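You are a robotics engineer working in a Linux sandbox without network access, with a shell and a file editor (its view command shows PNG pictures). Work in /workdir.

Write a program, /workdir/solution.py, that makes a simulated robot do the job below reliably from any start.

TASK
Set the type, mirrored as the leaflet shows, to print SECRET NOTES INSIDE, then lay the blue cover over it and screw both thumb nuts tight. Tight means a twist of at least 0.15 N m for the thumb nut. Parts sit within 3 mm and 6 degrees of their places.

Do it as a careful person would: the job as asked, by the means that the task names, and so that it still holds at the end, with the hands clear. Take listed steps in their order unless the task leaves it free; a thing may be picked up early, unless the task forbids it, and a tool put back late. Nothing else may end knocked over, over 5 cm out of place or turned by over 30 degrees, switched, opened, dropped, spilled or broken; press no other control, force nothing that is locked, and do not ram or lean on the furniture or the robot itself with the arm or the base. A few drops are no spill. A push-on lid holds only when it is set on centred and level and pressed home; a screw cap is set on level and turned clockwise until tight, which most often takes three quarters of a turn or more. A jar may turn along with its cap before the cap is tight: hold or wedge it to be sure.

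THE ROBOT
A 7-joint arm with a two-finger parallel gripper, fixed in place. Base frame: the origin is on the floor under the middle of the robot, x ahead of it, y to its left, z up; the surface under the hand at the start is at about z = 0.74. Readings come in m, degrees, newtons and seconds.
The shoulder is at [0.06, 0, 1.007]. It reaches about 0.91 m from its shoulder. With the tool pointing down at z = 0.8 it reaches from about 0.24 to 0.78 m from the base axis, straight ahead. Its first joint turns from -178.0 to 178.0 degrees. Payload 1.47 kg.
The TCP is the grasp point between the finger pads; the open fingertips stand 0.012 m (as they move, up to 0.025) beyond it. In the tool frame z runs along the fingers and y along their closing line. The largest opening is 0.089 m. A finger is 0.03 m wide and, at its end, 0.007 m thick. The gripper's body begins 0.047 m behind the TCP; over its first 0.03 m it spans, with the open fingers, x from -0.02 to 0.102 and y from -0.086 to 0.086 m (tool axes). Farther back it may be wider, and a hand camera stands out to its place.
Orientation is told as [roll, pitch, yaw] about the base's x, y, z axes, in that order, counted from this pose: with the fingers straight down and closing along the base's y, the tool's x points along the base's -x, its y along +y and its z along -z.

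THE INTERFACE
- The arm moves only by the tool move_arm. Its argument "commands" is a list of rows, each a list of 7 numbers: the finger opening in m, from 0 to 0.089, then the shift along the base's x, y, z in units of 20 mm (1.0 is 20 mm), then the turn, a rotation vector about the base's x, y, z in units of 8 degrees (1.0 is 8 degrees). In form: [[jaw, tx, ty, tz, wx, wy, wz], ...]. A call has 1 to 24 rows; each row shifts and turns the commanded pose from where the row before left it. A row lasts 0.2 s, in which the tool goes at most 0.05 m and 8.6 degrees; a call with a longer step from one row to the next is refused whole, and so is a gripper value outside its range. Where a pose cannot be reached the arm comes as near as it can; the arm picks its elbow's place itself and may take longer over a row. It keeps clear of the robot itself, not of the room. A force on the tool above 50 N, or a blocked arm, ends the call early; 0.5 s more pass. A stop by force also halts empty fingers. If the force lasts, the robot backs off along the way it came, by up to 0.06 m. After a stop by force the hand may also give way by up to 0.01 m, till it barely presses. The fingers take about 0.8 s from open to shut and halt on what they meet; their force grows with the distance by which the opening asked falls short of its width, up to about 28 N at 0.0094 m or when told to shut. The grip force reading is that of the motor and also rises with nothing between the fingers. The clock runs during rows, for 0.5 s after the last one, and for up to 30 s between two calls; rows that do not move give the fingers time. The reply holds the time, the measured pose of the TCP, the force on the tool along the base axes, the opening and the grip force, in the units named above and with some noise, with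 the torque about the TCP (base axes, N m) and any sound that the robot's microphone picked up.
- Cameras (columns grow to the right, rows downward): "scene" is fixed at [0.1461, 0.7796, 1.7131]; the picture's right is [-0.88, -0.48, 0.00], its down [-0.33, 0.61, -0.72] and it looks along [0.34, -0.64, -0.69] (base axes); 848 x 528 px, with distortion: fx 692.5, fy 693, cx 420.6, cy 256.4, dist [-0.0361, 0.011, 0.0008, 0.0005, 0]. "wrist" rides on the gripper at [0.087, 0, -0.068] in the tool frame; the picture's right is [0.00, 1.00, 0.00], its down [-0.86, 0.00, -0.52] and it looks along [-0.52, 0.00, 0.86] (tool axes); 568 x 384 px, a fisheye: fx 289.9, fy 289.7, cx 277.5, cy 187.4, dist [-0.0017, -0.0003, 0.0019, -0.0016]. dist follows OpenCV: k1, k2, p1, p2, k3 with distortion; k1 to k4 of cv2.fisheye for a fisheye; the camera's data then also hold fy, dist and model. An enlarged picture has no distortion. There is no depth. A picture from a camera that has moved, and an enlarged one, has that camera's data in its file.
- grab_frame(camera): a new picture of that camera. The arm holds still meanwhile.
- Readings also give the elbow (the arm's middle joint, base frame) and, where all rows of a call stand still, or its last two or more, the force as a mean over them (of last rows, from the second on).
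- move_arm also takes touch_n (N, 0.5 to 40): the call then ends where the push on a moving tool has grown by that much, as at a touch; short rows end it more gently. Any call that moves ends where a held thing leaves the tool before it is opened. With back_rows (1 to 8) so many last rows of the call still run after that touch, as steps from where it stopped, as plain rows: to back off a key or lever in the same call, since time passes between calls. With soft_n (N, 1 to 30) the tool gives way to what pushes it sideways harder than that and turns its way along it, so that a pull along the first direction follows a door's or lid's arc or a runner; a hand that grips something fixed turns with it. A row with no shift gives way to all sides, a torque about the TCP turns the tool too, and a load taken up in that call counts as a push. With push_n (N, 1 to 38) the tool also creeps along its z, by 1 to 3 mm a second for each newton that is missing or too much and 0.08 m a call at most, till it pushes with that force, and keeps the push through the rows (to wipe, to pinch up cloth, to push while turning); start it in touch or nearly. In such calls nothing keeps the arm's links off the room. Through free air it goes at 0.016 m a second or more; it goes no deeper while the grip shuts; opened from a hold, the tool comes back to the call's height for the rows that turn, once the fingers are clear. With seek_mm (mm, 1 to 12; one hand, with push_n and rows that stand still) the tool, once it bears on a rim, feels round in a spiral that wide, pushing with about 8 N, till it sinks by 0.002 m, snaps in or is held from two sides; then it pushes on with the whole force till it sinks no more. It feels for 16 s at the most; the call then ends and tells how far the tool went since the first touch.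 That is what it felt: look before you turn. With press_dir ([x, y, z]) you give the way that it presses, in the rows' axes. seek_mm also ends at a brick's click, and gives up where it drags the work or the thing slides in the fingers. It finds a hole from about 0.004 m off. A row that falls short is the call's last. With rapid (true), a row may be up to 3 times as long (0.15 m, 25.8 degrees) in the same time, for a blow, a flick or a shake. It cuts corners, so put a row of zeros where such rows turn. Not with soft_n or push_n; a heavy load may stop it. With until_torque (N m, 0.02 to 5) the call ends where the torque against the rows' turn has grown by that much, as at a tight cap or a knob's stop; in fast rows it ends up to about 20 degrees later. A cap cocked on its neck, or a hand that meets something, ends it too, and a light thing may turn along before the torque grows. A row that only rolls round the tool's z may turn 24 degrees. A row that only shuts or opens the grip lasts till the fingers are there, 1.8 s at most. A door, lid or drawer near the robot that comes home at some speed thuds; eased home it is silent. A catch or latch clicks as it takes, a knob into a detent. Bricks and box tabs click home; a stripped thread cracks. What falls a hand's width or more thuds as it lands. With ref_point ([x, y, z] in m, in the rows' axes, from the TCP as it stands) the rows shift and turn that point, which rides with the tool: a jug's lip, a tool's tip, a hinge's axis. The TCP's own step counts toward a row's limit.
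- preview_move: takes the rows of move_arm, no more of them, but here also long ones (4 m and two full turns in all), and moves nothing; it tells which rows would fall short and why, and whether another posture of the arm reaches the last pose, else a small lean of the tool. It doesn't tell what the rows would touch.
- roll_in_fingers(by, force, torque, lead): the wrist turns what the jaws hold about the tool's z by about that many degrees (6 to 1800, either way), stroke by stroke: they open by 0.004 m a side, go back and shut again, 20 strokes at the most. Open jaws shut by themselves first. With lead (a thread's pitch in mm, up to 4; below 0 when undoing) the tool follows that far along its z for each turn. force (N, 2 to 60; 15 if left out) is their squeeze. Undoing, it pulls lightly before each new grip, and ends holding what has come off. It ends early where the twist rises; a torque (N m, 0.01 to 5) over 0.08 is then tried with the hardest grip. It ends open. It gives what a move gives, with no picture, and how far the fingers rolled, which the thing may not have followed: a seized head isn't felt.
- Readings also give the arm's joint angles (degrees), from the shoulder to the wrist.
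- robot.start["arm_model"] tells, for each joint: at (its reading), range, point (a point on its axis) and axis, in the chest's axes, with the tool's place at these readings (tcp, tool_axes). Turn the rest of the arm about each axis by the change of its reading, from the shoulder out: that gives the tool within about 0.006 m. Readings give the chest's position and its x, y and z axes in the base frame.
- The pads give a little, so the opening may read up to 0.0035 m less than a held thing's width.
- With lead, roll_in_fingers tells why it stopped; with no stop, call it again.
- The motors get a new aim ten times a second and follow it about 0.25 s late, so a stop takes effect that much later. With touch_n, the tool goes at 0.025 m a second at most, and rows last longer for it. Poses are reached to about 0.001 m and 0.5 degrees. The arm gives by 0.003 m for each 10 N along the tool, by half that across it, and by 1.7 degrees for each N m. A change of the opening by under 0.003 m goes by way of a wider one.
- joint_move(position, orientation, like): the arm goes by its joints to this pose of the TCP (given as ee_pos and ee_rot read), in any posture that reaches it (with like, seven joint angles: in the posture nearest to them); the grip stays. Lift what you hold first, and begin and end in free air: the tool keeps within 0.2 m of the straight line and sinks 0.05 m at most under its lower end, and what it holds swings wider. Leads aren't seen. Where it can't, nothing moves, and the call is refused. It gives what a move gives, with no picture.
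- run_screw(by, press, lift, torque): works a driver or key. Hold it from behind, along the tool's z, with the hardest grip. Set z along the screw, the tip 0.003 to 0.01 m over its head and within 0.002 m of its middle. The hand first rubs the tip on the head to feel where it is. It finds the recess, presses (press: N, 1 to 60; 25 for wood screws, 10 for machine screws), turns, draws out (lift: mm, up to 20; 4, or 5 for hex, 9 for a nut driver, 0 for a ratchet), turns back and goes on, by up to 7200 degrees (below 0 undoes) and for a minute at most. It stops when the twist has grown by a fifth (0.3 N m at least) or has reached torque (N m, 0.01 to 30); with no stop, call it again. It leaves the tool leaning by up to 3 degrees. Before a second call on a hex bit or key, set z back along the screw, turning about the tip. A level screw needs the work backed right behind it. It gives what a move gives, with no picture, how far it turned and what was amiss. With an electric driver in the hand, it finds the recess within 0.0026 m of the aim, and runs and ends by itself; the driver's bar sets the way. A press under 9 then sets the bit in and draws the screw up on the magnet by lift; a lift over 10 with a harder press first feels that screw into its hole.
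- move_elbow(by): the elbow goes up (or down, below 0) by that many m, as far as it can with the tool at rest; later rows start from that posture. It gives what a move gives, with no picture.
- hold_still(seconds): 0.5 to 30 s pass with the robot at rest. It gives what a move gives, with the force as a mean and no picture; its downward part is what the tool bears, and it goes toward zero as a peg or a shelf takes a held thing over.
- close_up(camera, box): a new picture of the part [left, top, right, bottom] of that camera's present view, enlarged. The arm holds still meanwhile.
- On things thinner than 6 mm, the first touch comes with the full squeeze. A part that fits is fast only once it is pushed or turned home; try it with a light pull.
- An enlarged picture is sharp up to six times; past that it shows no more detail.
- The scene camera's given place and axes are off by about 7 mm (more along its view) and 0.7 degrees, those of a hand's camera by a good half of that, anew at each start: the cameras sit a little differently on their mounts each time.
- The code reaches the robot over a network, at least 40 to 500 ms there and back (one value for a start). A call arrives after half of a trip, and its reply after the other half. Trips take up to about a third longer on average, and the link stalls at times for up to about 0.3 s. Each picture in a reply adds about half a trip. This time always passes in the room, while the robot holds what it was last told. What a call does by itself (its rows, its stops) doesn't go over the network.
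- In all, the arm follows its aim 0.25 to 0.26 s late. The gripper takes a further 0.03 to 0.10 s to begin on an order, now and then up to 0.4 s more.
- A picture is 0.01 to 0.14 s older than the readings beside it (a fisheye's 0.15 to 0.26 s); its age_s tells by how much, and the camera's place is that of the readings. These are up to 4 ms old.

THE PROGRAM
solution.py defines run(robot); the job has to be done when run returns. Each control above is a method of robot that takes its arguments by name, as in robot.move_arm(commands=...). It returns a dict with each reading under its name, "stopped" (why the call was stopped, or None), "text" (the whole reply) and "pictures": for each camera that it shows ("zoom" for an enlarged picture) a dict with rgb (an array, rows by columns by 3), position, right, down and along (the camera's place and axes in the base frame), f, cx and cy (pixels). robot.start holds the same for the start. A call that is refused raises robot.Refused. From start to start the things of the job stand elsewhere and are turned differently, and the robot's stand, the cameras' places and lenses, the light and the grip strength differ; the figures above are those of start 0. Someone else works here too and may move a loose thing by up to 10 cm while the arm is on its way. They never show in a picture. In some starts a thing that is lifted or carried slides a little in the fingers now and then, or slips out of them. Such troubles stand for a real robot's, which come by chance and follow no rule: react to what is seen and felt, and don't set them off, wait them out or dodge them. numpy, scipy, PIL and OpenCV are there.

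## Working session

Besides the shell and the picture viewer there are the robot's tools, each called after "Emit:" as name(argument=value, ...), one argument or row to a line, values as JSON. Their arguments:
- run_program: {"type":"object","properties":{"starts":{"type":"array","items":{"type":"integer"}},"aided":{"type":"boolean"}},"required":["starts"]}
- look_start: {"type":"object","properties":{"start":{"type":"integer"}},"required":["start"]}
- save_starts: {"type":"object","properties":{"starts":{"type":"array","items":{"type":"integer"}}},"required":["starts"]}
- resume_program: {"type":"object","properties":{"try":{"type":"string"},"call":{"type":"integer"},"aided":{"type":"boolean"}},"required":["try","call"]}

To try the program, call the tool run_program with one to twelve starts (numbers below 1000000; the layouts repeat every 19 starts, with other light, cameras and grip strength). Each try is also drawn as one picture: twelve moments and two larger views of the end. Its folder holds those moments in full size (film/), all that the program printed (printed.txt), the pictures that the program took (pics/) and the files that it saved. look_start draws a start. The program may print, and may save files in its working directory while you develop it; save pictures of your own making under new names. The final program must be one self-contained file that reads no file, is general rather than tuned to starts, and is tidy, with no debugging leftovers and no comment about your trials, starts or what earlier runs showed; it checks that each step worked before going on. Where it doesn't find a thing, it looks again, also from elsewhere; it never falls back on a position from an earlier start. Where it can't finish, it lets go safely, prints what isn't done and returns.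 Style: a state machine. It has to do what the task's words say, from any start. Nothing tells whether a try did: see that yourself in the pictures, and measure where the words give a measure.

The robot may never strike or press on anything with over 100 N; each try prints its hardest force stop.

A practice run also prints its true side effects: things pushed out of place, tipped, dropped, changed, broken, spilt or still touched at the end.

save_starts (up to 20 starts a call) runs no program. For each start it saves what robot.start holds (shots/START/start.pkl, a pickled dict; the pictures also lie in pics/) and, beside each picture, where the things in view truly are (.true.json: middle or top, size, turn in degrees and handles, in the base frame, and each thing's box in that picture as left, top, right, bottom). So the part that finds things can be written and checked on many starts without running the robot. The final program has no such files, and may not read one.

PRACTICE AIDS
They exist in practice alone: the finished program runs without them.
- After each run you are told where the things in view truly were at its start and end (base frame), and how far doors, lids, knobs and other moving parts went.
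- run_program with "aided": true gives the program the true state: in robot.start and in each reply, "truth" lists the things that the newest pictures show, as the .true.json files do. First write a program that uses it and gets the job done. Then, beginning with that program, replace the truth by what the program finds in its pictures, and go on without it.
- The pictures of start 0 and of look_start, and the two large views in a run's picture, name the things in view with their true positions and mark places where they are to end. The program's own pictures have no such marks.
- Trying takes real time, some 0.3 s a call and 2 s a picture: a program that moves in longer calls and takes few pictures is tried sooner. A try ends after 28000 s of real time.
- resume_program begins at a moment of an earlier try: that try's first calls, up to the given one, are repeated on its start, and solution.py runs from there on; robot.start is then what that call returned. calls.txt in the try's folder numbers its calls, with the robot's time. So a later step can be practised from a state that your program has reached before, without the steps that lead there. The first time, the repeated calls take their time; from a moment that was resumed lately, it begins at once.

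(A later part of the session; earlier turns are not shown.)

```bash
cd /workdir && cat src/a_base.py src/b_vision.py
```

```text
"""Set the type SECRET NOTES INSIDE, lay the blue cover over it and tighten both thumb nuts.

Lengths are in m, angles in degrees, poses are 4 x 4 matrices in the base frame. The hand's
frame has its origin in the TCP, z up the tool, y along the closing line and the camera on -x.
"""
import itertools
from collections import Counter
from contextlib import suppress
from copy import copy
from dataclasses import dataclass
from functools import cache

import cv2
import numpy as np
from scipy.ndimage import gaussian_filter1d, map_coordinates
from scipy.optimize import least_squares, minimize
from scipy.spatial import cKDTree
from scipy.spatial.transform import Rotation
from scipy.special import expit

import time  #DBG
_LOG = []  #DBG
def log(*a):  #DBG
    line = ' '.join(str(np.round(x, 4).tolist()) if isinstance(x, (np.ndarray, float, np.floating)) else str(x) for x in a)  #DBG
    if _LOG: _LOG[0].write(line + '\n'); _LOG[0].flush()  #DBG
    else: print(line)  #DBG
# The robot
SHOULDER = np.array([0.06, 0.0, 1.007])
WRIST_BACK, WRIST_OFFSET, WRIST_REACH = 0.2468, 0.076, 0.638
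CAMERA_AT = np.array([-0.0865, 0.0, 0.0678])
CAMERA_AXES = np.array([[0.0, 1.0, 0.0], [0.85596, 0.0, 0.51704], [0.51704, 0.0, -0.85596]])
OPEN, GIVE, RIB = 0.089, 0.0003, 0.008
CARRY, APPROACH = 0.095, 0.065
GATE_HEIGHT, GATE_REACH = 0.17, 0.58
UP = np.array([0.0, 0.0, 1.0])
STILL = (np.zeros(3), np.zeros(3))

# The plate: x runs along the lines from left to right, y towards the first line
LINES = ("SECRET", "NOTES", "INSIDE")
CELLS = [(letter, ((len(word) - 1) / 2 - i) * 0.022, (1 - row) * 0.037)
         for row, word in enumerate(LINES) for i, letter in enumerate(word)]
PLATE_HALF, PLATE_TOP, CELL_HALF, CELL_FLOOR = (0.1162, 0.0561), 0.015, (0.00995, 0.012), 0.008
STUD_X, STUD_TOP, STUD_END, THREAD, COVER_SEAT = 0.098, 0.032, 0.002, 0.0015, 0.0155
NUT_SEAT, NUT_GRIP, NUT_OPENING = 0.0195, 0.05, 0.036
TORQUES = (0.4, 0.27, 0.24, 0.22, 0.2, 0.2)

# The loose things, each with its origin in the middle of its underside
FOOT = ((-0.0094, -0.0114, 0.0), (0.0094, 0.0114, 0.0075))
STEM = ((-0.0078, -0.0097, 0.0075), (0.0078, 0.0097, 0.0285))
RUBBER = ((-0.0073, -0.0088, 0.0285), (0.0073, 0.0088, 0.0305))
LETTER_HEIGHT, FOOT_BEVEL = 0.0314, 0.0003
NUT_RADIUS, NUT_HEIGHT = 0.0135, 0.012
COVER_BODY, COVER_TAB, COVER_THICK = (0.074, 0.054), (0.116, 0.021), 0.004
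REST_HALF, COVER_REST = (0.058, 0.056), 0.012
LEAFLET_HALF, LEAFLET_SLOPE, LEAFLET_LEAN = 0.212, 0.305, 30.0

# Outlines of the mirrored letters in tenths of a mm; a second outline is a hole
GLYPHS = {
    "S": "-22 -69 -39 -61 -47 -53 -54 -33 -52 -11 -48 -4 -35 7 -19 13 10 19 17 24 20 32 14 41 3 44"
         " -16 43 -44 35 -44 63 -4 70 14 70 27 67 41 60 51 47 54 34 52 14 47 5 37 -3 22 -10"
         " -10 -18 -16 -23 -18 -30 -16 -37 -12 -40 0 -44 23 -42 52 -32 52 -61 18 -70 -8 -70",
    "E": "-50 -70 -50 -42 12 -42 12 -11 -43 -11 -43 17 12 17 12 42 -47 42 -47 70 50 70 50 -70",
    "C": "-57 -61 -57 -30 -26 -42 -12 -42 0 -38 10 -32 18 -19 20 0 18 19 10 32 0 38 -12 42 -26 42"
         " -57 30 -57 61 -34 69 -9 70 15 67 31 59 48 42 58 14 58 -14 48 -42 31 -59 15 -67 -9 -70"
         " -34 -69",
    "R": "-61 -70 -42 -27 -35 -15 -26 -6 -38 7 -44 19 -45 41 -37 56 -24 66 -6 70 60 70 60 -70"
         " 24 -70 24 -18 9 -18 3 -21 -5 -30 -24 -70 | -3 12 10 8 24 8 24 43 2 42 -6 37 -9 24",
    "T": "-18 -70 -18 42 -61 42 -61 70 61 70 61 42 18 42 18 -70",
    "N": "-62 -70 -62 70 -27 70 -27 -18 22 70 62 70 62 -70 27 -70 27 18 -22 -70",
    "O": "-13 -70 -37 -60 -54 -40 -62 -13 -62 13 -54 40 -37 60 -13 70 13 70 37 60 54 40 62 13"
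         " 62 -13 54 -40 37 -60 13 -70 | -7 -43 7 -43 20 -33 28 -10 28 10 20 33 7 43 -7 43 -20 33"
         " -28 10 -28 -10 -20 -33",
    "I": "-18 -70 -18 70 18 70 18 -70",
    "D": "-34 -59 -50 -43 -57 -29 -62 0 -57 29 -50 43 -34 59 -18 66 0 70 61 70 61 -70 0 -70"
         " -18 -66 | 6 -42 26 -42 26 42 6 42 -10 35 -20 24 -25 0 -20 -24 -10 -35",
}
SAME_BOTH_WAYS = "NOI"


# ---------------------------------------------------------------- geometry

def frame(at=(0.0, 0.0, 0.0), yaw=0.0, pitch=0.0, roll=0.0):
    pose = np.eye(4)
    pose[:3, :3] = Rotation.from_euler("xyz", [roll, pitch, yaw], degrees=True).as_matrix()
    pose[:3, 3] = at
    return pose


def apply(pose, points):
    return np.asarray(points, float) @ pose[:3, :3].T + pose[:3, 3]


def inverse(pose):
    return np.linalg.inv(pose)


def shifted(pose, by):
    return frame(by) @ pose


def raised(pose, by):
    return shifted(pose, by * UP)


def level(pose, z):
    """The pose made level, at that height."""
    return frame((*pose[:2, 3], z), yaw_of(pose))


def place_of(pose):
    return pose[:3, 3].copy()


def yaw_of(pose):
    return np.degrees(np.arctan2(-pose[0, 1], pose[1, 1]))


def pitch_of(pose):
    return np.degrees(np.arctan2(-pose[2, 0], pose[2, 2]))


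def lean_of(pose):
    return np.degrees(np.arccos(np.clip(pose[2, 2], -1, 1)))


def wrap(angle, period=360.0):
    return (angle + period / 2) % period - period / 2


def apart(a, b):
    """Horizontal distance between two poses."""
    return np.linalg.norm(a[:2, 3] - b[:2, 3])


def azimuth(point):
    return np.degrees(np.arctan2(point[1] - SHOULDER[1], point[0] - SHOULDER[0]))


def twist_of(pose):
    """The hand's yaw against the arm's plane; the last joint has its ends next to 0 and 360."""
    return (yaw_of(pose) - azimuth(place_of(pose))) % 360


def reachable(pose, spare=0.0, end=20):
    axis = pose[:3, 2]
    flange = place_of(pose) + WRIST_BACK * axis - SHOULDER
    along = flange @ axis
    across = np.linalg.norm(flange - along * axis) - WRIST_OFFSET
    near = np.hypot(*pose[:2, 3]) < 0.26
    return (np.hypot(along, across) <= WRIST_REACH + spare and not near
            and end <= twist_of(pose) <= 360 - end)


def is_sideways(pose):
    """Whether a steeply pitched hand points across the arm's plane, which keeps the wrist bent."""
    return pitch_of(pose) < 30 or 55 <= abs(twist_of(pose) - 180) <= 120


def step_from(a, b):
    """The shift and the turn that lead from one pose to another."""
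    turn = Rotation.from_matrix(b[:3, :3] @ a[:3, :3].T).as_rotvec(degrees=True)
    return place_of(b) - place_of(a), turn


def between(start, goal, stride=0.04):
    """Hand poses on the straight way to the goal, turning the way that the last joint allows."""
    a, b = place_of(start), place_of(goal)
    turn = wrap(yaw_of(goal) - yaw_of(start))
    if abs(turn) > 10:
        turn = twist_of(goal) - twist_of(start) + azimuth(b) - azimuth(a)
    tilt = pitch_of(goal) - pitch_of(start)
    count = int(max(np.linalg.norm(b - a) / stride, np.hypot(turn, tilt) / 7.5)) + 1
    return [frame(a + (b - a) * s, yaw_of(start) + turn * s, pitch_of(start) + tilt * s)
            for s in np.arange(1, count + 1) / count]


def camera_over(point, yaw, pitch):
    """The hand pose that puts the camera at this point."""
    return frame(point, yaw, pitch) @ frame(-CAMERA_AT)


def corners(box):
    return np.array(list(itertools.product(*zip(*box))))


def grid(*axes):
    return np.stack(np.meshgrid(*axes, indexing="ij"), -1).reshape(-1, len(axes))


def circle(radius, z, count=24):
    angle = np.arange(count) * 2 * np.pi / count
    return np.stack([radius * np.cos(angle), radius * np.sin(angle), np.full(count, z)], 1)


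def fingertip(opening):
    """How far the fingertips stand beyond the TCP."""
    return np.interp(opening, [0.02, 0.04, 0.06, OPEN], [0.0254, 0.0241, 0.0211, 0.012])


def hand_boxes(opening):
    """The hand as boxes: fingertips, fingers, links and body, then what lies behind and the ribs."""
    half, tip, links = opening / 2, fingertip(opening), 0.052 + 0.4 * opening
    return np.array([
        ((-0.015, half, -tip), (0.015, half + 0.007, 0.018 - tip)),
        ((-0.015, -half - 0.007, -tip), (0.015, -half, 0.018 - tip)),
        ((-0.016, half, 0.018 - tip), (0.016, half + 0.017, 0.05)),
        ((-0.016, -half - 0.017, 0.018 - tip), (0.016, -half, 0.05)),
        ((-0.016, -links, 0.035), (0.016, links, 0.08)),
        ((-0.025, -0.052, 0.047), (0.025, 0.052, 0.08)),
        ((-0.038, -links, 0.08), (0.057, links, 0.14)),
        ((-0.110, -0.020, 0.05), (-0.030, 0.020, 0.125)),
        ((-0.060, -0.060, 0.14), (0.060, 0.060, 0.30)),
        ((-0.008, half, RIB - tip), (0.008, half + 0.0145, 0.0)),
        ((-0.008, -half - 0.0145, RIB - tip), (0.008, -half, 0.0))])


@cache
def hand_corners(opening):
    return np.concatenate([corners(box) for box in hand_boxes(opening)])


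def lowest(pose, points):
    return apply(pose, points)[:, 2].min()


# ---------------------------------------------------------------- pictures

def pixels(lens, rays):
    """Pixels of rays given in the camera's axes; a whole wrist picture is a fisheye's."""
    if lens.get("model") == "fisheye":
        radius = np.hypot(rays[..., 0], rays[..., 1]) + 1e-12
        angle = np.arctan2(radius, rays[..., 2])
        gain = angle * np.polyval([*lens["dist"][::-1], 1.0], angle ** 2) / radius
    else:
        gain = 1 / np.maximum(rays[..., 2], 1e-3)
    return (rays[..., :2] * gain[..., None] * [lens["f"], lens.get("fy", lens["f"])]
            + [lens["cx"], lens["cy"]])


class View:
    """A wrist picture with its camera, corrected for how the camera really sits."""

    def __init__(self, picture, opening, mount, white):
        self.picture = picture
        rgb = cv2.GaussianBlur(np.asarray(picture["rgb"], np.float32) / white, (0, 0), 0.6)
        self.grey = rgb.mean(2)
        self.light = self.grey / (cv2.GaussianBlur(self.grey, (0, 0), 15) + 12)
        self.tint = rgb[..., 0] - rgb[..., 2]
        self.warmth = self.tint / (rgb[..., 0] + rgb[..., 2] + 16)
        self.blue = np.clip(-self.warmth, 0, None)
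        u, _, vt = np.linalg.svd([picture["right"], picture["down"], picture["along"]])
        self.given_axes = u @ vt
        self.hand = np.eye(4)
        self.hand[:3, :3] = self.given_axes.T @ CAMERA_AXES
        self.hand[:3, 3] = picture["position"] - self.hand[:3, :3] @ CAMERA_AT
        self.set_mount(mount)
        self.clear = np.ones(self.grey.shape, np.float32)
        for box in hand_boxes(opening)[:6]:
            self.hide(apply(self.hand, corners(box + [[-0.001], [0.001]])))

    def copy(self):
        twin = copy(self)
        twin.clear = self.clear.copy()
        return twin

    def set_mount(self, mount):
        self.axes = Rotation.from_rotvec(mount[3:]).as_matrix() @ self.given_axes
        self.eye = np.asarray(self.picture["position"]) + mount[:3] @ self.given_axes

    def project(self, points):
        return pixels(self.picture, (np.asarray(points) - self.eye) @ self.axes.T)

    def scale(self, point):
        """Pixels for each m at that point."""
        return self.picture["f"] / np.linalg.norm(point - self.eye, axis=-1)

    def silhouette(self, points):
        mask = np.zeros(self.grey.shape, np.uint8)
        hull = cv2.convexHull(np.round(self.project(points) * 8).astype(np.int32))
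        return cv2.fillConvexPoly(mask, hull, 1, shift=3) > 0

    def hide(self, points):
        """Mark what a convex thing with these corners covers."""
        self.clear[self.silhouette(points)] = 0

    def sample(self, channel, points):
        return read(channel, self.project(points))

    def sees(self, points):
        return self.sample(self.clear, points) > 0.99

    def chart(self, channel, middle, half, step):
        """A channel and its clear part as seen from straight above, x to the right, y down."""
        line = np.arange(-round(half / step), round(half / step) + 1) * step
        points = np.stack([*np.meshgrid(line, line), np.zeros((len(line),) * 2)], -1) + middle
        uv = self.project(points).astype(np.float32)
        return (cv2.remap(channel, uv, None, cv2.INTER_LINEAR, borderMode=cv2.BORDER_REPLICATE),
                cv2.remap(self.clear, uv, None, cv2.INTER_LINEAR) > 0.99, points)

    def footprint(self, z):
        """Middle and half width of what an enlarged picture shows at that height."""
        lens = self.picture
        height, width = self.grey.shape
        rays = np.c_[(grid([0, width], [0, height]) - [lens["cx"], lens["cy"]]) / lens["f"],
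                     np.ones(4)] @ self.axes
        rays[:, 2] = np.minimum(rays[:, 2], -0.5 * np.hypot(rays[:, 0], rays[:, 1]))
        ground = self.eye + rays * ((z - self.eye[2]) / rays[:, 2:])
        return (ground.min(0) + ground.max(0)) / 2, np.ptp(ground, axis=0).max() / 2


def read(channel, uv):
    return map_coordinates(channel, [uv[..., 1], uv[..., 0]], order=1)


# ---------------------------------------------------------------- fitting outlines

def sides(half, z, middle=(0.0, 0.0), spacing=0.005):
    """Points on a level rectangle, each with its outward direction."""
    edges = []
    for axis, sign in itertools.product((0, 1), (1, -1)):
        count = int(2 * half[1 - axis] / spacing)
        part = np.zeros((count, 2, 3))
        part[:, 0] = (*middle, z)
        part[:, 0, axis] += sign * half[axis]
        part[:, 0, 1 - axis] += np.linspace(-1, 1, count) * (half[1 - axis] - 0.003)
        part[:, 1, axis] = sign
        edges.append(part)
    return np.concatenate(edges)


def facing(view, pose, edges):
    """How squarely the wall under each edge faces the camera, below 0 if it is turned away."""
    sight = apply(inverse(pose), view.eye) - edges[:, 0]
    return (sight * edges[:, 1]).sum(1) / np.linalg.norm(sight, axis=1)


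def inward(edges):
    return edges * [[1], [-1]]


def lowered_walls(view, pose, edges, thickness):
    """The silhouette of a slab: its lower edge where its wall is seen, else its upper one."""
    edges = edges.copy()
    edges[facing(view, pose, edges) > 0, 0, 2] -= thickness
    return edges


PLATE_RIM = sides(PLATE_HALF, PLATE_TOP)
PLATE_FACE = sides(np.subtract(PLATE_HALF, 0.0002), PLATE_TOP)
CELL_RIMS = np.concatenate([sides(CELL_HALF, PLATE_TOP, (x, y), 0.0045) for _, x, y in CELLS])


def plate_edges(view, pose):
    """The plate's edges that show well from here, with the direction in which it gets lighter."""
    scale = view.scale(place_of(pose))
    return np.concatenate([lowered_walls(view, pose, PLATE_RIM, PLATE_TOP),
                           inward(PLATE_FACE)[facing(view, pose, PLATE_FACE) * scale > 300],
                           CELL_RIMS[facing(view, pose, CELL_RIMS) * scale < -420]])


@cache
def cover_rim():
    body, tab = sides(COVER_BODY, COVER_THICK), sides(COVER_TAB, COVER_THICK)
    slots = [sides((0.011 * len(word) - 0.0015, 0.0105), COVER_THICK, (0, (1 - row) * 0.037))
             for row, word in enumerate(LINES)]
    return np.concatenate([body[abs(body[:, 0, 1]) > COVER_TAB[1] + 0.002],
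                           tab[abs(tab[:, 0, 0]) > COVER_BODY[0] + 0.002], *map(inward, slots)])


def cover_edges(view, pose):
    return inward(lowered_walls(view, pose, cover_rim(), COVER_THICK))


def nut_edges(view, pose):
    rim = np.stack([circle(NUT_RADIUS - 0.0003, NUT_HEIGHT - 0.0005, 72), circle(1, 0, 72)], 1)
< truncated lines 376-553 >
...hapes = [], []
    for letter in GLYPHS:
        ink = ink_at(letter, BLOT)
        centre = ink @ BLOT / ink.sum()
        for yaw in range(0, 180 if letter in SAME_BOTH_WAYS else 360, 6):
            names.append((letter, yaw, centre))
            shapes.append(unit(ink_at(letter, apply(frame(centre, -yaw), BLOT))))
    return names, np.array(shapes)


def letter_misfit(view, letter, pose):
    """A function that tells, for poses near this one, what the letter leaves unexplained of the
    block's top. The letter is raised, so its walls show, and the light on it is uneven."""
    sight = FACE - apply(inverse(pose), view.eye)
    blur = max(2, round(1e4 / view.scale(apply(pose, FACE[0]))))
    ink = np.max([ink_at(letter, FACE - sight / sight[:, 2:] * depth, blur)
                  for depth in (0, 0.0004, 0.0008)], 0)
    lettered = np.linalg.qr(np.c_[SHADING * (1 - ink)[:, None], ink])[0]

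    def rest(poses):
        seen = view.sample(view.grey, np.array([apply(pose, FACE) for pose in poses]))
        seen = np.minimum(seen, 1.2 * np.percentile(seen, 85, axis=1, keepdims=True))
        plain = seen - seen @ SHADING @ SHADING.T
        left = np.where((plain @ ink)[:, None] < 0, seen - seen @ lettered @ lettered.T, plain)
        grain = np.full((len(seen), 1), 20.0)
        return np.c_[left, grain] / np.linalg.norm(np.c_[plain, grain], axis=1, keepdims=True)
    return rest


def likeness_of(rest):
    return np.sqrt(max(0.0, 1 - (rest ** 2).sum()))


def fit_letter(view, letter, pose):
    """Fit a standing block by the letter on its top; gives the pose and the likeness, 1 at best."""
    rest = letter_misfit(view, letter, pose)
    nearby = [shifted(pose, by) for by in grid(*[np.linspace(-0.0018, 0.0018, 5)] * 2, [0.0])]
    pose = nearby[(rest(nearby) ** 2).sum(1).argmin()]
    probes = [nudged(np.eye(4), change, LEVEL) for change in np.r_[np.zeros((1, 3)), PROBES, -PROBES]]
    for _ in range(6):
        left = rest(pose @ probes)
        change = np.linalg.lstsq((left[1:4] - left[4:]).T / 2, -left[0], rcond=None)[0]
        pose = nudged(pose, np.clip(change, -3, 3) @ PROBES, LEVEL)
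    return pose, likeness_of(rest([pose]))


@dataclass
class Thing:
    kind: str
    pose: np.ndarray
    score: float = 0.0


def block_corners(pose):
    return apply(pose, np.concatenate([corners(FOOT), corners(STEM), corners(RUBBER)]))


def is_wooden(view, pose):
    """Whether wood shows where the block's flanks would, as far as they can be seen."""
    top = view.silhouette(apply(pose, corners(RUBBER) * [1.1, 1.1, 1]))
    flanks = view.silhouette(block_corners(pose)) & (view.clear > 0) & ~top
    if view.blue[top].mean() > 0.06:
        return False
    return flanks.sum() < 0.3 * top.sum() or np.mean(view.warmth[flanks] > 0.12) > 0.6


def read_letter(view, blot, centre, table):
    """The block that best explains a dark blot around that centre, or None."""
    names, shapes = blot_shapes()
    likeness = shapes @ unit(blot)
    tried, fits = [], []
    for index in np.argsort(-likeness)[:30]:
        letter, yaw, ink = names[index]
        if likeness[index] < max(0.7, likeness.max() - 0.1):
            break
        if all(letter != other or abs(wrap(yaw - turn)) > 30 for other, turn in tried):
            tried.append((letter, yaw))
            guess = frame((*centre[:2], table), yaw) @ frame(-ink)
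            fits.append(Thing(letter, *fit_letter(view, letter, guess)))
    return max(fits, key=lambda fit: fit.score, default=None)


def find_blocks(view, table):
    """The blocks that stand on the table, each with its letter."""
    step = 0.0004
    area = view.footprint(table + LETTER_HEIGHT)
    grey, clear, points = view.chart(view.grey, *area, step)
    wood = cv2.blur(np.float32(view.chart(view.warmth, *area, step)[0] > 0.15), (65, 65))
    paper = cv2.dilate(cv2.GaussianBlur(grey, (0, 0), 1), np.ones((21, 21)))
    blocks = []
    for darker in (0.6, 0.45, 0.72, 0.3):
        count, labels, stats, centres = cv2.connectedComponentsWithStats(
            np.uint8((grey < darker * paper) & clear), connectivity=4)
        for label in range(1, count):
            width, height, size = stats[label, 2:] * [step, step, step ** 2]
            column, row = centres[label].astype(int)
            centre = points[row, column]
            if (not (30e-6 < size < 160e-6 and 0.010 < max(width, height) < 0.021)
                    or wood[row, column] < 0.02
                    or any(apart(frame(centre), block.pose) < 0.012 for block in blocks)):
                continue
            spots = np.round(BLOT[:, :2] / step + centres[label]).astype(int).clip(0, len(grey) - 1)
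            block = read_letter(view, 1.0 * (labels[spots[:, 1], spots[:, 0]] == label), centre, table)
            if (block and block.score > 0.89 and view.sees(apply(block.pose, FACE[::5])).all()
                    and is_wooden(view, block.pose)):
                blocks.append(block)
    return blocks


def nut_corners(pose):
    return apply(pose, np.r_[circle(NUT_RADIUS, 0), circle(NUT_RADIUS, NUT_HEIGHT)])


def find_nuts(view, z):
    """The nuts that lie at that height: round, of the right size, yellow and with a hole."""
    step = 0.001
    warmth, clear, points = view.chart(view.warmth, *view.footprint(z + NUT_HEIGHT), step)
    radius = np.hypot(*np.mgrid[-24:25, -24:25]) * step
    rim, around = (0.010 < radius) & (radius < 0.013), (0.018 < radius) & (radius < 0.024)
    score = cv2.filter2D(np.clip(warmth, 0, 0.9) * clear, -1, rim / rim.sum() - around / around.sum())
    peaks = (score > 0.2) & (score == cv2.dilate(score, np.ones((21, 21))))
    nuts = []
    for centre in points[peaks]:
        pose, share, _ = fit_edges(view, view.warmth, frame((*centre[:2], z)), nut_edges, (0, 1),
                                   (0.005, 0.003, 0.002), contrast=0.01, slack=0.0007)
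        if view.sees(nut_corners(pose)).all():
            brass = np.percentile(view.warmth[view.silhouette(nut_corners(pose))], 90)
            beside = view.sample(view.warmth, apply(pose, circle(0.027, NUT_HEIGHT / 2)))
            if (brass > 0.5 and share > 0.4 or share > 0.9) and np.mean(beside > 0.4) < 0.2:
                nuts.append(Thing("nut", pose, share))
    return nuts


def stud_depth(view, near):
    """How far the grey end of the stud lies below the top of the nut, or None if it doesn't show."""
    def far_rim(view, pose):
        edges = nut_edges(view, pose)
        return edges[edges[:, 0, 2] > NUT_HEIGHT / 2]

    fits = [fit_edges(view, view.tint / 200, raised(near, by), far_rim, (0, 1), (0.003, 0.0015),
                      0.01, 0.0006) for by in (0, 0.003)]
    pose, share, _ = max(fits, key=lambda fit: fit[1])
    sight = apply(inverse(pose), view.eye) - NUT_HEIGHT * UP
    hole = grid(*[np.linspace(-0.004, 0.004, 33)] * 2, [NUT_HEIGHT])
    grey = hole[view.sample(view.warmth, apply(pose, hole)) < 0.12]
    log("stud", share, len(grey))  #DBG
    if share < 0.4 or len(grey) < 100:
        return None
    along = grey[:, :2] @ sight[:2] / np.linalg.norm(sight[:2])
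    log("stud ends", np.percentile(along, [2, 50, 98]) * 1000, sight[2] / np.linalg.norm(sight[:2]))  #DBG
    return (np.percentile(along, 2) + STUD_END) * sight[2] / np.linalg.norm(sight[:2])


def fit_held_block(view, letter, expected):
    """Where a block sits in the fingers, by the two ends of its wooden flank and then by its letter.
    One picture doesn't tell how low it hangs, so its foot keeps the height that is expected."""
    rest = letter_misfit(view, letter, view.hand @ expected)
    taps = np.linspace(-2, 2, 9)
    weights = taps * np.exp(-taps ** 2 / 2) / 2.3
    edges = np.array([(FOOT[0][0] + FOOT_BEVEL, 0, 0), (RUBBER[0][0], 0, RUBBER[0][2])])
    edges = edges[:, None, None] + grid([0.0], np.linspace(-0.006, 0.006, 7), [0.0])
    flank = apply(view.hand @ expected, edges[0, 0] + (0.001, 0, 0.016))
    warmth = np.minimum(view.warmth / max(np.median(view.sample(view.warmth, flank)), 0.2), 1)
    tint = view.tint / max(2 * np.median(view.sample(view.tint, flank)), 40)

    def pose_of(x):
        return frame((x[0] / 1000, np.clip(x[1], -0.3, 0.3) / 1000, expected[2, 3]), pitch=2 * x[2])

    def parts(x, channel, blur):
        pose = view.hand @ pose_of(x)
        lines = edges + taps[:, None, None] * blur * np.array([0.7, 0, 0.7])
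        foot, rubber = view.sample(channel, apply(pose, lines)).mean(2) @ weights
        return likeness_of(rest([pose])), foot, -rubber

    trials = [np.array([top - 1.1 * pitch, 0.0, pitch]) + [expected[0, 3] * 1000, 0, 0]
              for top in np.arange(-10, 10.1, 0.6) for pitch in np.arange(-12, 12.1, 0.75)]
    best = max(trials, key=lambda x: np.dot(parts(x, warmth, 0.0007), (0.2, 1, 1.5)))
    for blur in (0.0005, 0.0002):
        simplex = best + np.r_[np.zeros((1, 3)), np.eye(3)] * blur * 1000
        best = minimize(lambda x: -np.dot(parts(x, tint, blur), (1, 1.5, 0.7)), best, method="Nelder-Mead",
                        options={"initial_simplex": simplex, "xatol": 0.02, "fatol": 1e-4}).x
    found = parts(best, warmth, 0.0007)
    log("held", (best * [1, 1, 2] - [expected[0, 3] * 1000, 0, 0]).round(2), np.round(found, 3))  #DBG
    return pose_of(best) if np.greater(found, (0.35, 0.25, 0.1)).all() else None


def find_blobs(view, warm, z):
    """The middles of the patches of wood or brass that could be a block or a nut."""
    chart, clear, points = view.chart(warm, *view.footprint(z), 0.001)
    patches = cv2.morphologyEx(np.uint8((chart > 0.5) & clear), cv2.MORPH_OPEN, np.ones((5, 5)))
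    _, _, stats, centres = cv2.connectedComponentsWithStats(patches)
    return [points[int(row), int(column)] for (column, row), area in zip(centres[1:], stats[1:, 4])
            if 70 < area < 2500]


STRAY_PARTS = {"stray block": (corners(FOOT), corners(STEM)), "stray nut": (nut_corners(np.eye(4)),)}
RUBBER_CORNERS = corners((RUBBER[0], (*RUBBER[1][:2], LETTER_HEIGHT)))
ATTITUDES = [(heading, lean, spin) for lean in (0, 25, 55, 94, 135, 180)
             for heading in range(0, 360, 24 if lean % 180 else 360) for spin in range(0, 180, 30)]


def inside(view, points, uv):
    """How many pixels deep these pixels lie in the silhouette of a convex thing."""
    hull = cv2.convexHull(np.float32(view.project(points)))[:, 0]
    normals = (np.roll(hull, -1, 0) - hull)[:, ::-1] * [-1, 1]
    normals /= np.linalg.norm(normals, axis=1, keepdims=True) + 1e-9
    return (uv @ normals.T - (hull * normals).sum(1)).min(1)


def warm_shape(view, kind, pose, uv, blur):
    """How far these pixels would show the wood or brass of a thing in that pose, from 0 to 1."""
    depth = np.max([inside(view, apply(pose, part), uv) for part in STRAY_PARTS[kind]], 0)
    if kind == "stray block" and apply(inverse(pose), view.eye)[2] > STEM[1][2]:
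        depth = np.minimum(depth, -inside(view, apply(pose, RUBBER_CORNERS), uv))
    return expit(depth / (blur * view.scale(place_of(pose))))


def fit_stray(evidence, near):
    """The block or nut, lying anyhow near that point, that explains what several views show.
    Each piece of evidence is a view, its unexplained warm pixels and the pixels that count."""
    disc = grid(*[np.arange(-0.03, 0.0301, 0.0013)] * 2)
    disc = disc[np.linalg.norm(disc, axis=1) < 0.03]
    for _ in range(3):
        windows = [view.project(near) + disc * view.scale(near) for view, _, _ in evidence]
        seen = [(view, uv[counts], read(warm, uv[counts])) for (view, warm, care), uv in zip(evidence, windows)
                for counts in [read(np.float32(care), uv) > 0.99]]
        middles = [(view, warm @ uv / warm.sum()) for view, uv, warm in seen if warm.sum() > 25]
        if len(middles) < 2:
            return None
        near = least_squares(lambda point: np.concatenate(
            [view.project(point) - middle for view, middle in middles] + [50 * (point - near)]), near).x
    warm = np.concatenate([part for _, _, part in seen])

    def shape(kind, pose, blur):
        return np.concatenate([warm_shape(view, kind, pose, uv, blur) for view, uv, _ in seen])

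    def refine(kind, pose):
        for blur in (0.0012, 0.0004):
            change = least_squares(lambda x: shape(kind, nudged(pose, x, FREE), blur) - warm, np.zeros(6),
                                   x_scale=(1, 1, 1, 4, 4, 4), ftol=1e-3, max_nfev=20,
                                   jac=lambda x: jacobian(lambda x: shape(kind, nudged(pose, x, FREE), blur), x)).x
            pose = nudged(pose, change, FREE)
        model = shape(kind, pose, 0.0002)
        return Thing(kind, pose, 2 * (model @ warm) / (model @ model + warm @ warm))

    fits = []
    for kind, height, count in (("stray block", 0.013, 8), ("stray nut", NUT_HEIGHT / 2, 2)):
        poses = [frame(near, heading, lean) @ frame((0, 0, -height), spin) for heading, lean, spin in ATTITUDES
                 if kind == "stray block" or not spin]
        poses.sort(key=lambda pose: np.linalg.norm(shape(kind, pose, 0.0012) - warm))
        fits += [refine(kind, pose) for pose in poses[:count]]
    log("stray fits", [(f.kind[6], round(float(f.score), 3), round(lean_of(f.pose))) for f in fits])  #DBG
    return max(fits, key=lambda fit: fit.score)


def jacobian(function, x, step=0.05):
    at = function(x)
    return np.transpose([(function(x + step * change) - at) / step for change in np.eye(len(x))])


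def calibrate(views, plate):
    """Fit how the camera sits and where the plate lies to pictures from several sides."""
    def matches(depth):
        for view in views:
            view.set_mount(np.r_[0, 0, depth, 0, 0, 0])
        return [find_plate(view, plate[2, 3], place_of(plate), 0.16, yaw_of(plate), 8) for view in views]

    depth = max(np.arange(-0.03, 0.031, 0.004), key=lambda depth: sum(score for _, score in matches(depth)))
    found = [fit_edges(view, view.light, pose, plate_edges, FREE, (0.004, 0.003, 0.002))[2]
             for view, (pose, _) in zip(views, matches(depth))]
    log("depth", depth)  #DBG

    def residuals(x):
        for view in views:
            view.set_mount(x[:6] / 1000)
        pose = nudged(plate, x[6:], (0, 1, 2, 5))
        return np.concatenate([misfit(view, pose, edges) for view, edges in zip(views, found)])

    x = np.r_[0, 0, 1000 * depth, np.zeros(7)]
    for scale, reach in ((5.0, 0.003), (1.0, 0.002), (0.4, 0.0015), (0.4, 0.0015)):
        x = least_squares(lambda x: np.r_[residuals(x), 0.02 * x], x, loss="cauchy", f_scale=scale).x
        residuals(x)
        pose = nudged(plate, x[6:], (0, 1, 2, 5))
        found = [trace(view, view.light, pose, plate_edges(view, pose), reach, 0.02) for view in views]
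    shares = [(abs(misfit(view, pose, edges)) < 0.7).sum() / max(edges[3], 60)
              for view, edges in zip(views, found)]
    log("calibration", x.round(2), np.round(shares, 2), [e[3] for e in found], place_of(pose).round(5), yaw_of(pose))  #DBG
    return x[:6] / 1000, pose, min(shares)
```

```bash
cd /workdir && sed -n 148,332p src/b_vision.py
```

```text
def nut_edges(view, pose):
    rim = np.stack([circle(NUT_RADIUS - 0.0003, NUT_HEIGHT - 0.0005, 72), circle(1, 0, 72)], 1)
    return inward(lowered_walls(view, pose, rim, NUT_HEIGHT - 0.001))


def trace(view, channel, pose, edges, reach, contrast):
    """Find each edge across its direction; gives the points found, their pixels and normals."""
    points, rising = apply(pose, edges[:, 0]), edges[:, 1] @ pose[:3, :3].T
    uv = view.project(points)
    along = view.project(points + 1e-4 * np.cross(pose[:3, 2], rising)) - uv
    along /= np.linalg.norm(along, axis=1, keepdims=True)
    normal = along[:, ::-1] * [-1, 1]
    normal *= np.sign(((view.project(points + 1e-4 * rising) - uv) * normal).sum(1))[:, None]
    reach = max(2.0, reach * view.scale(place_of(pose)))
    steps = np.arange(-reach, reach + 0.01, 0.25)
    line = uv[:, None] + steps[:, None] * normal[:, None]
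    profile = sum(read(channel, line + k * along[:, None]) for k in (-1.5, 0, 1.5)) / 3
    slope = gaussian_filter1d(np.gradient(profile, steps, axis=1), 2, axis=1)
    seen = (read(view.clear, line) > 0.99).all(1)
    peak = slope.argmax(1).clip(1, len(steps) - 2)
    a, b, c = (slope[np.arange(len(peak)), peak + k] for k in (-1, 0, 1))
    offset = steps[peak] + 0.25 * np.clip(0.5 * (a - c) / (a - 2 * b + c - 1e-9), -1, 1)
    good = seen & (b > contrast) & (peak > 1) & (peak < len(steps) - 2)
    return edges[good, 0], (uv + offset[:, None] * normal)[good], normal[good], seen.sum()


def misfit(view, pose, found):
    points, uv, normal, _ = found
    return ((view.project(apply(pose, points)) - uv) * normal).sum(1)


def nudged(pose, change, freedoms):
    """The pose moved in its own axes; freedoms 0 to 5 are x, y, z, roll, pitch and yaw."""
    full = np.zeros(6)
    full[list(freedoms)] = change
    return pose @ frame(full[:3] / 1000, *full[:2:-1])


LEVEL, FREE = (0, 1, 5), (0, 1, 2, 3, 4, 5)


def fit_edges(view, channel, pose, edges_of, freedoms, reaches, contrast=0.02, slack=0.0003):
    """Fit a thing's edges; gives its pose, the share of its edges that fit and what was found."""
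    for reach in reaches:
        found = trace(view, channel, pose, edges_of(view, pose), reach, contrast)
        if len(found[0]) < 12:
            return pose, 0.0, found
        tolerance = max(0.7, slack * view.scale(place_of(pose)))
        change = least_squares(
            lambda x: np.r_[misfit(view, nudged(pose, x, freedoms), found), 0.05 * x],
            np.zeros(len(freedoms)), loss="cauchy", f_scale=tolerance * max(0.5, reach / 0.003)).x
        pose = nudged(pose, change, freedoms)
    return pose, (abs(misfit(view, pose, found)) < tolerance).sum() / found[3], found


def search(view, channel, edges, z, middle, half, yaws, step=0.002):
    """The level pose at which a flat outline best matches the picture."""
    image, clear, points = view.chart(channel, (*middle[:2], z + edges[0, 0, 2]), half, step)
    slopes = np.stack(np.gradient(cv2.GaussianBlur(image, (0, 0), 1.5))[::-1], -1)
    slopes /= np.linalg.norm(slopes, axis=-1, keepdims=True) + 0.015
    slopes *= cv2.erode(clear.astype(np.uint8), np.ones((7, 7)))[..., None]
    size = int(np.linalg.norm(edges[:, 0, :2], axis=1).max() / step) + 2
    best = (-1.0, None)
    for yaw in yaws:
        turned = apply(frame(yaw=yaw), edges)
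        column, row = np.round(turned[:, 0, :2] / step).astype(int).T + size
        stencil = np.zeros((2 * size + 1, 2 * size + 1, 2), np.float32)
        stencil[row, column] = turned[:, 1, :2] / len(edges)
        score = sum(cv2.filter2D(slopes[..., k], -1, stencil[..., k],
                                 borderType=cv2.BORDER_CONSTANT) for k in (0, 1))
        if score.max() > best[0]:
            best = (score.max(), frame((*points.reshape(-1, 3)[score.argmax(), :2], z), yaw))
    return best[1], best[0]


# ---------------------------------------------------------------- finding the things

def find_plate(view, table, middle, half, yaw=-90.0, spread=90):
    yaws = yaw + np.arange(-spread, spread + 1, 2)
    return search(view, view.light, PLATE_RIM, table, middle, half, yaws)


def plate_support(view, pose):
    """The share of the plate's edges that are seen where they should be, lengthwise or across."""
    edges, shares = plate_edges(view, pose), []
    for axis in (0, 1):
        found = trace(view, view.light, pose, edges[edges[:, 1, axis] != 0], 0.0012, 0.02)
        near = abs(misfit(view, pose, found)) < max(0.8, 0.0005 * view.scale(place_of(pose)))
        shares.append(near.sum() / max(found[3], 10))
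    return min(shares)


def fit_plate(view, near):
    """The plate's pose, a few mm from that one at most, and how well the picture supports it."""
    best = (near, 0.0)
    starts = [(near, (0.0012, 0.001))] + [(near @ frame((x, y, 0)), (0.0035, 0.002, 0.001))
                                          for x in (0, 0.004, -0.004) for y in (0, 0.004, -0.004)]
    for start, reaches in starts:
        pose = fit_edges(view, view.light, start, plate_edges, LEVEL, reaches)[0]
        support = plate_support(view, pose)
        if support > best[1] + 0.05:
            best = (pose, support)
        if best[1] > 0.8:
            break
    return best


def find_cover(view, z, middle, half):
    return search(view, view.blue, inward(cover_rim()), z, middle, half, np.arange(-180, 0, 2.5))


def find_rest(view, cover, table):
    """The top of the wooden rest, which shows through the cover's slots and beside it."""
    step = 0.002
    line = np.arange(-80, 81) * step
    spots = apply(level(cover, table + COVER_REST - 0.004), grid(line, line, [0.0]))
    warmth = view.sample(view.warmth, spots)
    votes = view.sees(spots) * (1.0 * (warmth > 0.12) - 0.5 * (abs(warmth) < 0.08))
    box = [2 * round(half / step) + 1 for half in REST_HALF[::-1]]
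    score = cv2.GaussianBlur(cv2.blur(votes.reshape(len(line), -1), box), (0, 0), 3)
    return frame(spots[score.argmax()] + 0.004 * UP, yaw_of(cover))


def find_leaflet(view, table):
    """The middle of the leaflet's lower edge, by its blue figure and the panel around that."""
    def is_blue(x, y):
        return (((abs(x) < 0.136) & (abs(y - 0.179) < 0.089) | (abs(x) < 0.192) & (abs(y - 0.179) < 0.032))
                & (np.hypot(abs(x) - 0.167, y - 0.179) > 0.021))

    spots = grid(np.linspace(-0.21, 0.21, 29), np.linspace(0.06, 0.29, 16), [0.0])
    wanted = is_blue(spots[:, 0], spots[:, 1]).astype(float)
    wanted = (wanted - wanted.mean()) / np.linalg.norm(wanted - wanted.mean())
    blue = cv2.morphologyEx((view.blue > 0.2).astype(np.float32), cv2.MORPH_CLOSE, np.ones((31, 31)))
    blue = cv2.GaussianBlur(blue, (0, 0), 3)
    best = (0.5, None)
    slope = frame(roll=90 - LEAFLET_LEAN)
    places = grid(np.arange(0.6, 1.05, 0.015), np.arange(-0.5, 0.5, 0.015), [table])
    for yaw in range(-110, -69, 5):
        seen = view.sample(blue, places[:, None] + apply(frame(yaw=yaw) @ slope, spots))
        score = seen @ wanted / (np.linalg.norm(seen - seen.mean(1, keepdims=True), axis=1) + 1)
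        if score.max() > best[0]:
            best = (score.max(), frame(places[score.argmax()], yaw))
    if best[1] is None:
        return None
    panel = apply(slope, sides((0.197, 0.095), 0.0, (0, 0.178), 0.01))
    pose, share, _ = fit_edges(view, view.light, best[1], lambda *_: panel, LEVEL,
                               (0.02, 0.012, 0.006, 0.004), slack=0.003)
    log("leaflet fit", place_of(pose), yaw_of(pose), share)  #DBG
    return pose if share > 0.5 else best[1]


@cache
def glyph(letter, blur):
    """The letter as a picture of ink, 0.1 mm to the pixel, with y running down."""
    ink = np.zeros((241, 241), np.uint8)
    outlines = [np.array(part.split(), np.int32).reshape(-1, 2) + 120
                for part in GLYPHS[letter].split("|")]
    return cv2.GaussianBlur(cv2.fillPoly(ink, outlines, 1).astype(np.float32), (0, 0), blur)


def unit(values):
    values = values - values.mean(-1, keepdims=True)
    return values / (np.linalg.norm(values, axis=-1, keepdims=True) + 1e-9)


BLOT = grid(*[np.linspace(-0.011, 0.011, 29)] * 2, [0.0])
FACE = grid(np.linspace(-0.0068, 0.0068, 28), np.linspace(-0.008, 0.008, 33), [LETTER_HEIGHT])
SHADING = np.linalg.qr(np.transpose([(FACE[:, 0] / 0.007) ** i * (FACE[:, 1] / 0.008) ** j
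                                     for i in range(3) for j in range(3 - i)]))[0]
PROBES = np.diag([0.2, 0.2, 1.5])


def ink_at(letter, points, blur=3):
    return read(glyph(letter, blur), points[..., :2] * 1e4 + 120)


@cache
def blot_shapes():
    """Each letter at every turn around its centre of ink."""
    names, shapes = [], []
    for letter in GLYPHS:
        ink = ink_at(letter, BLOT)
        centre = ink @ BLOT / ink.sum()
        for yaw in range(0, 180 if letter in SAME_BOTH_WAYS else 360, 6):
```

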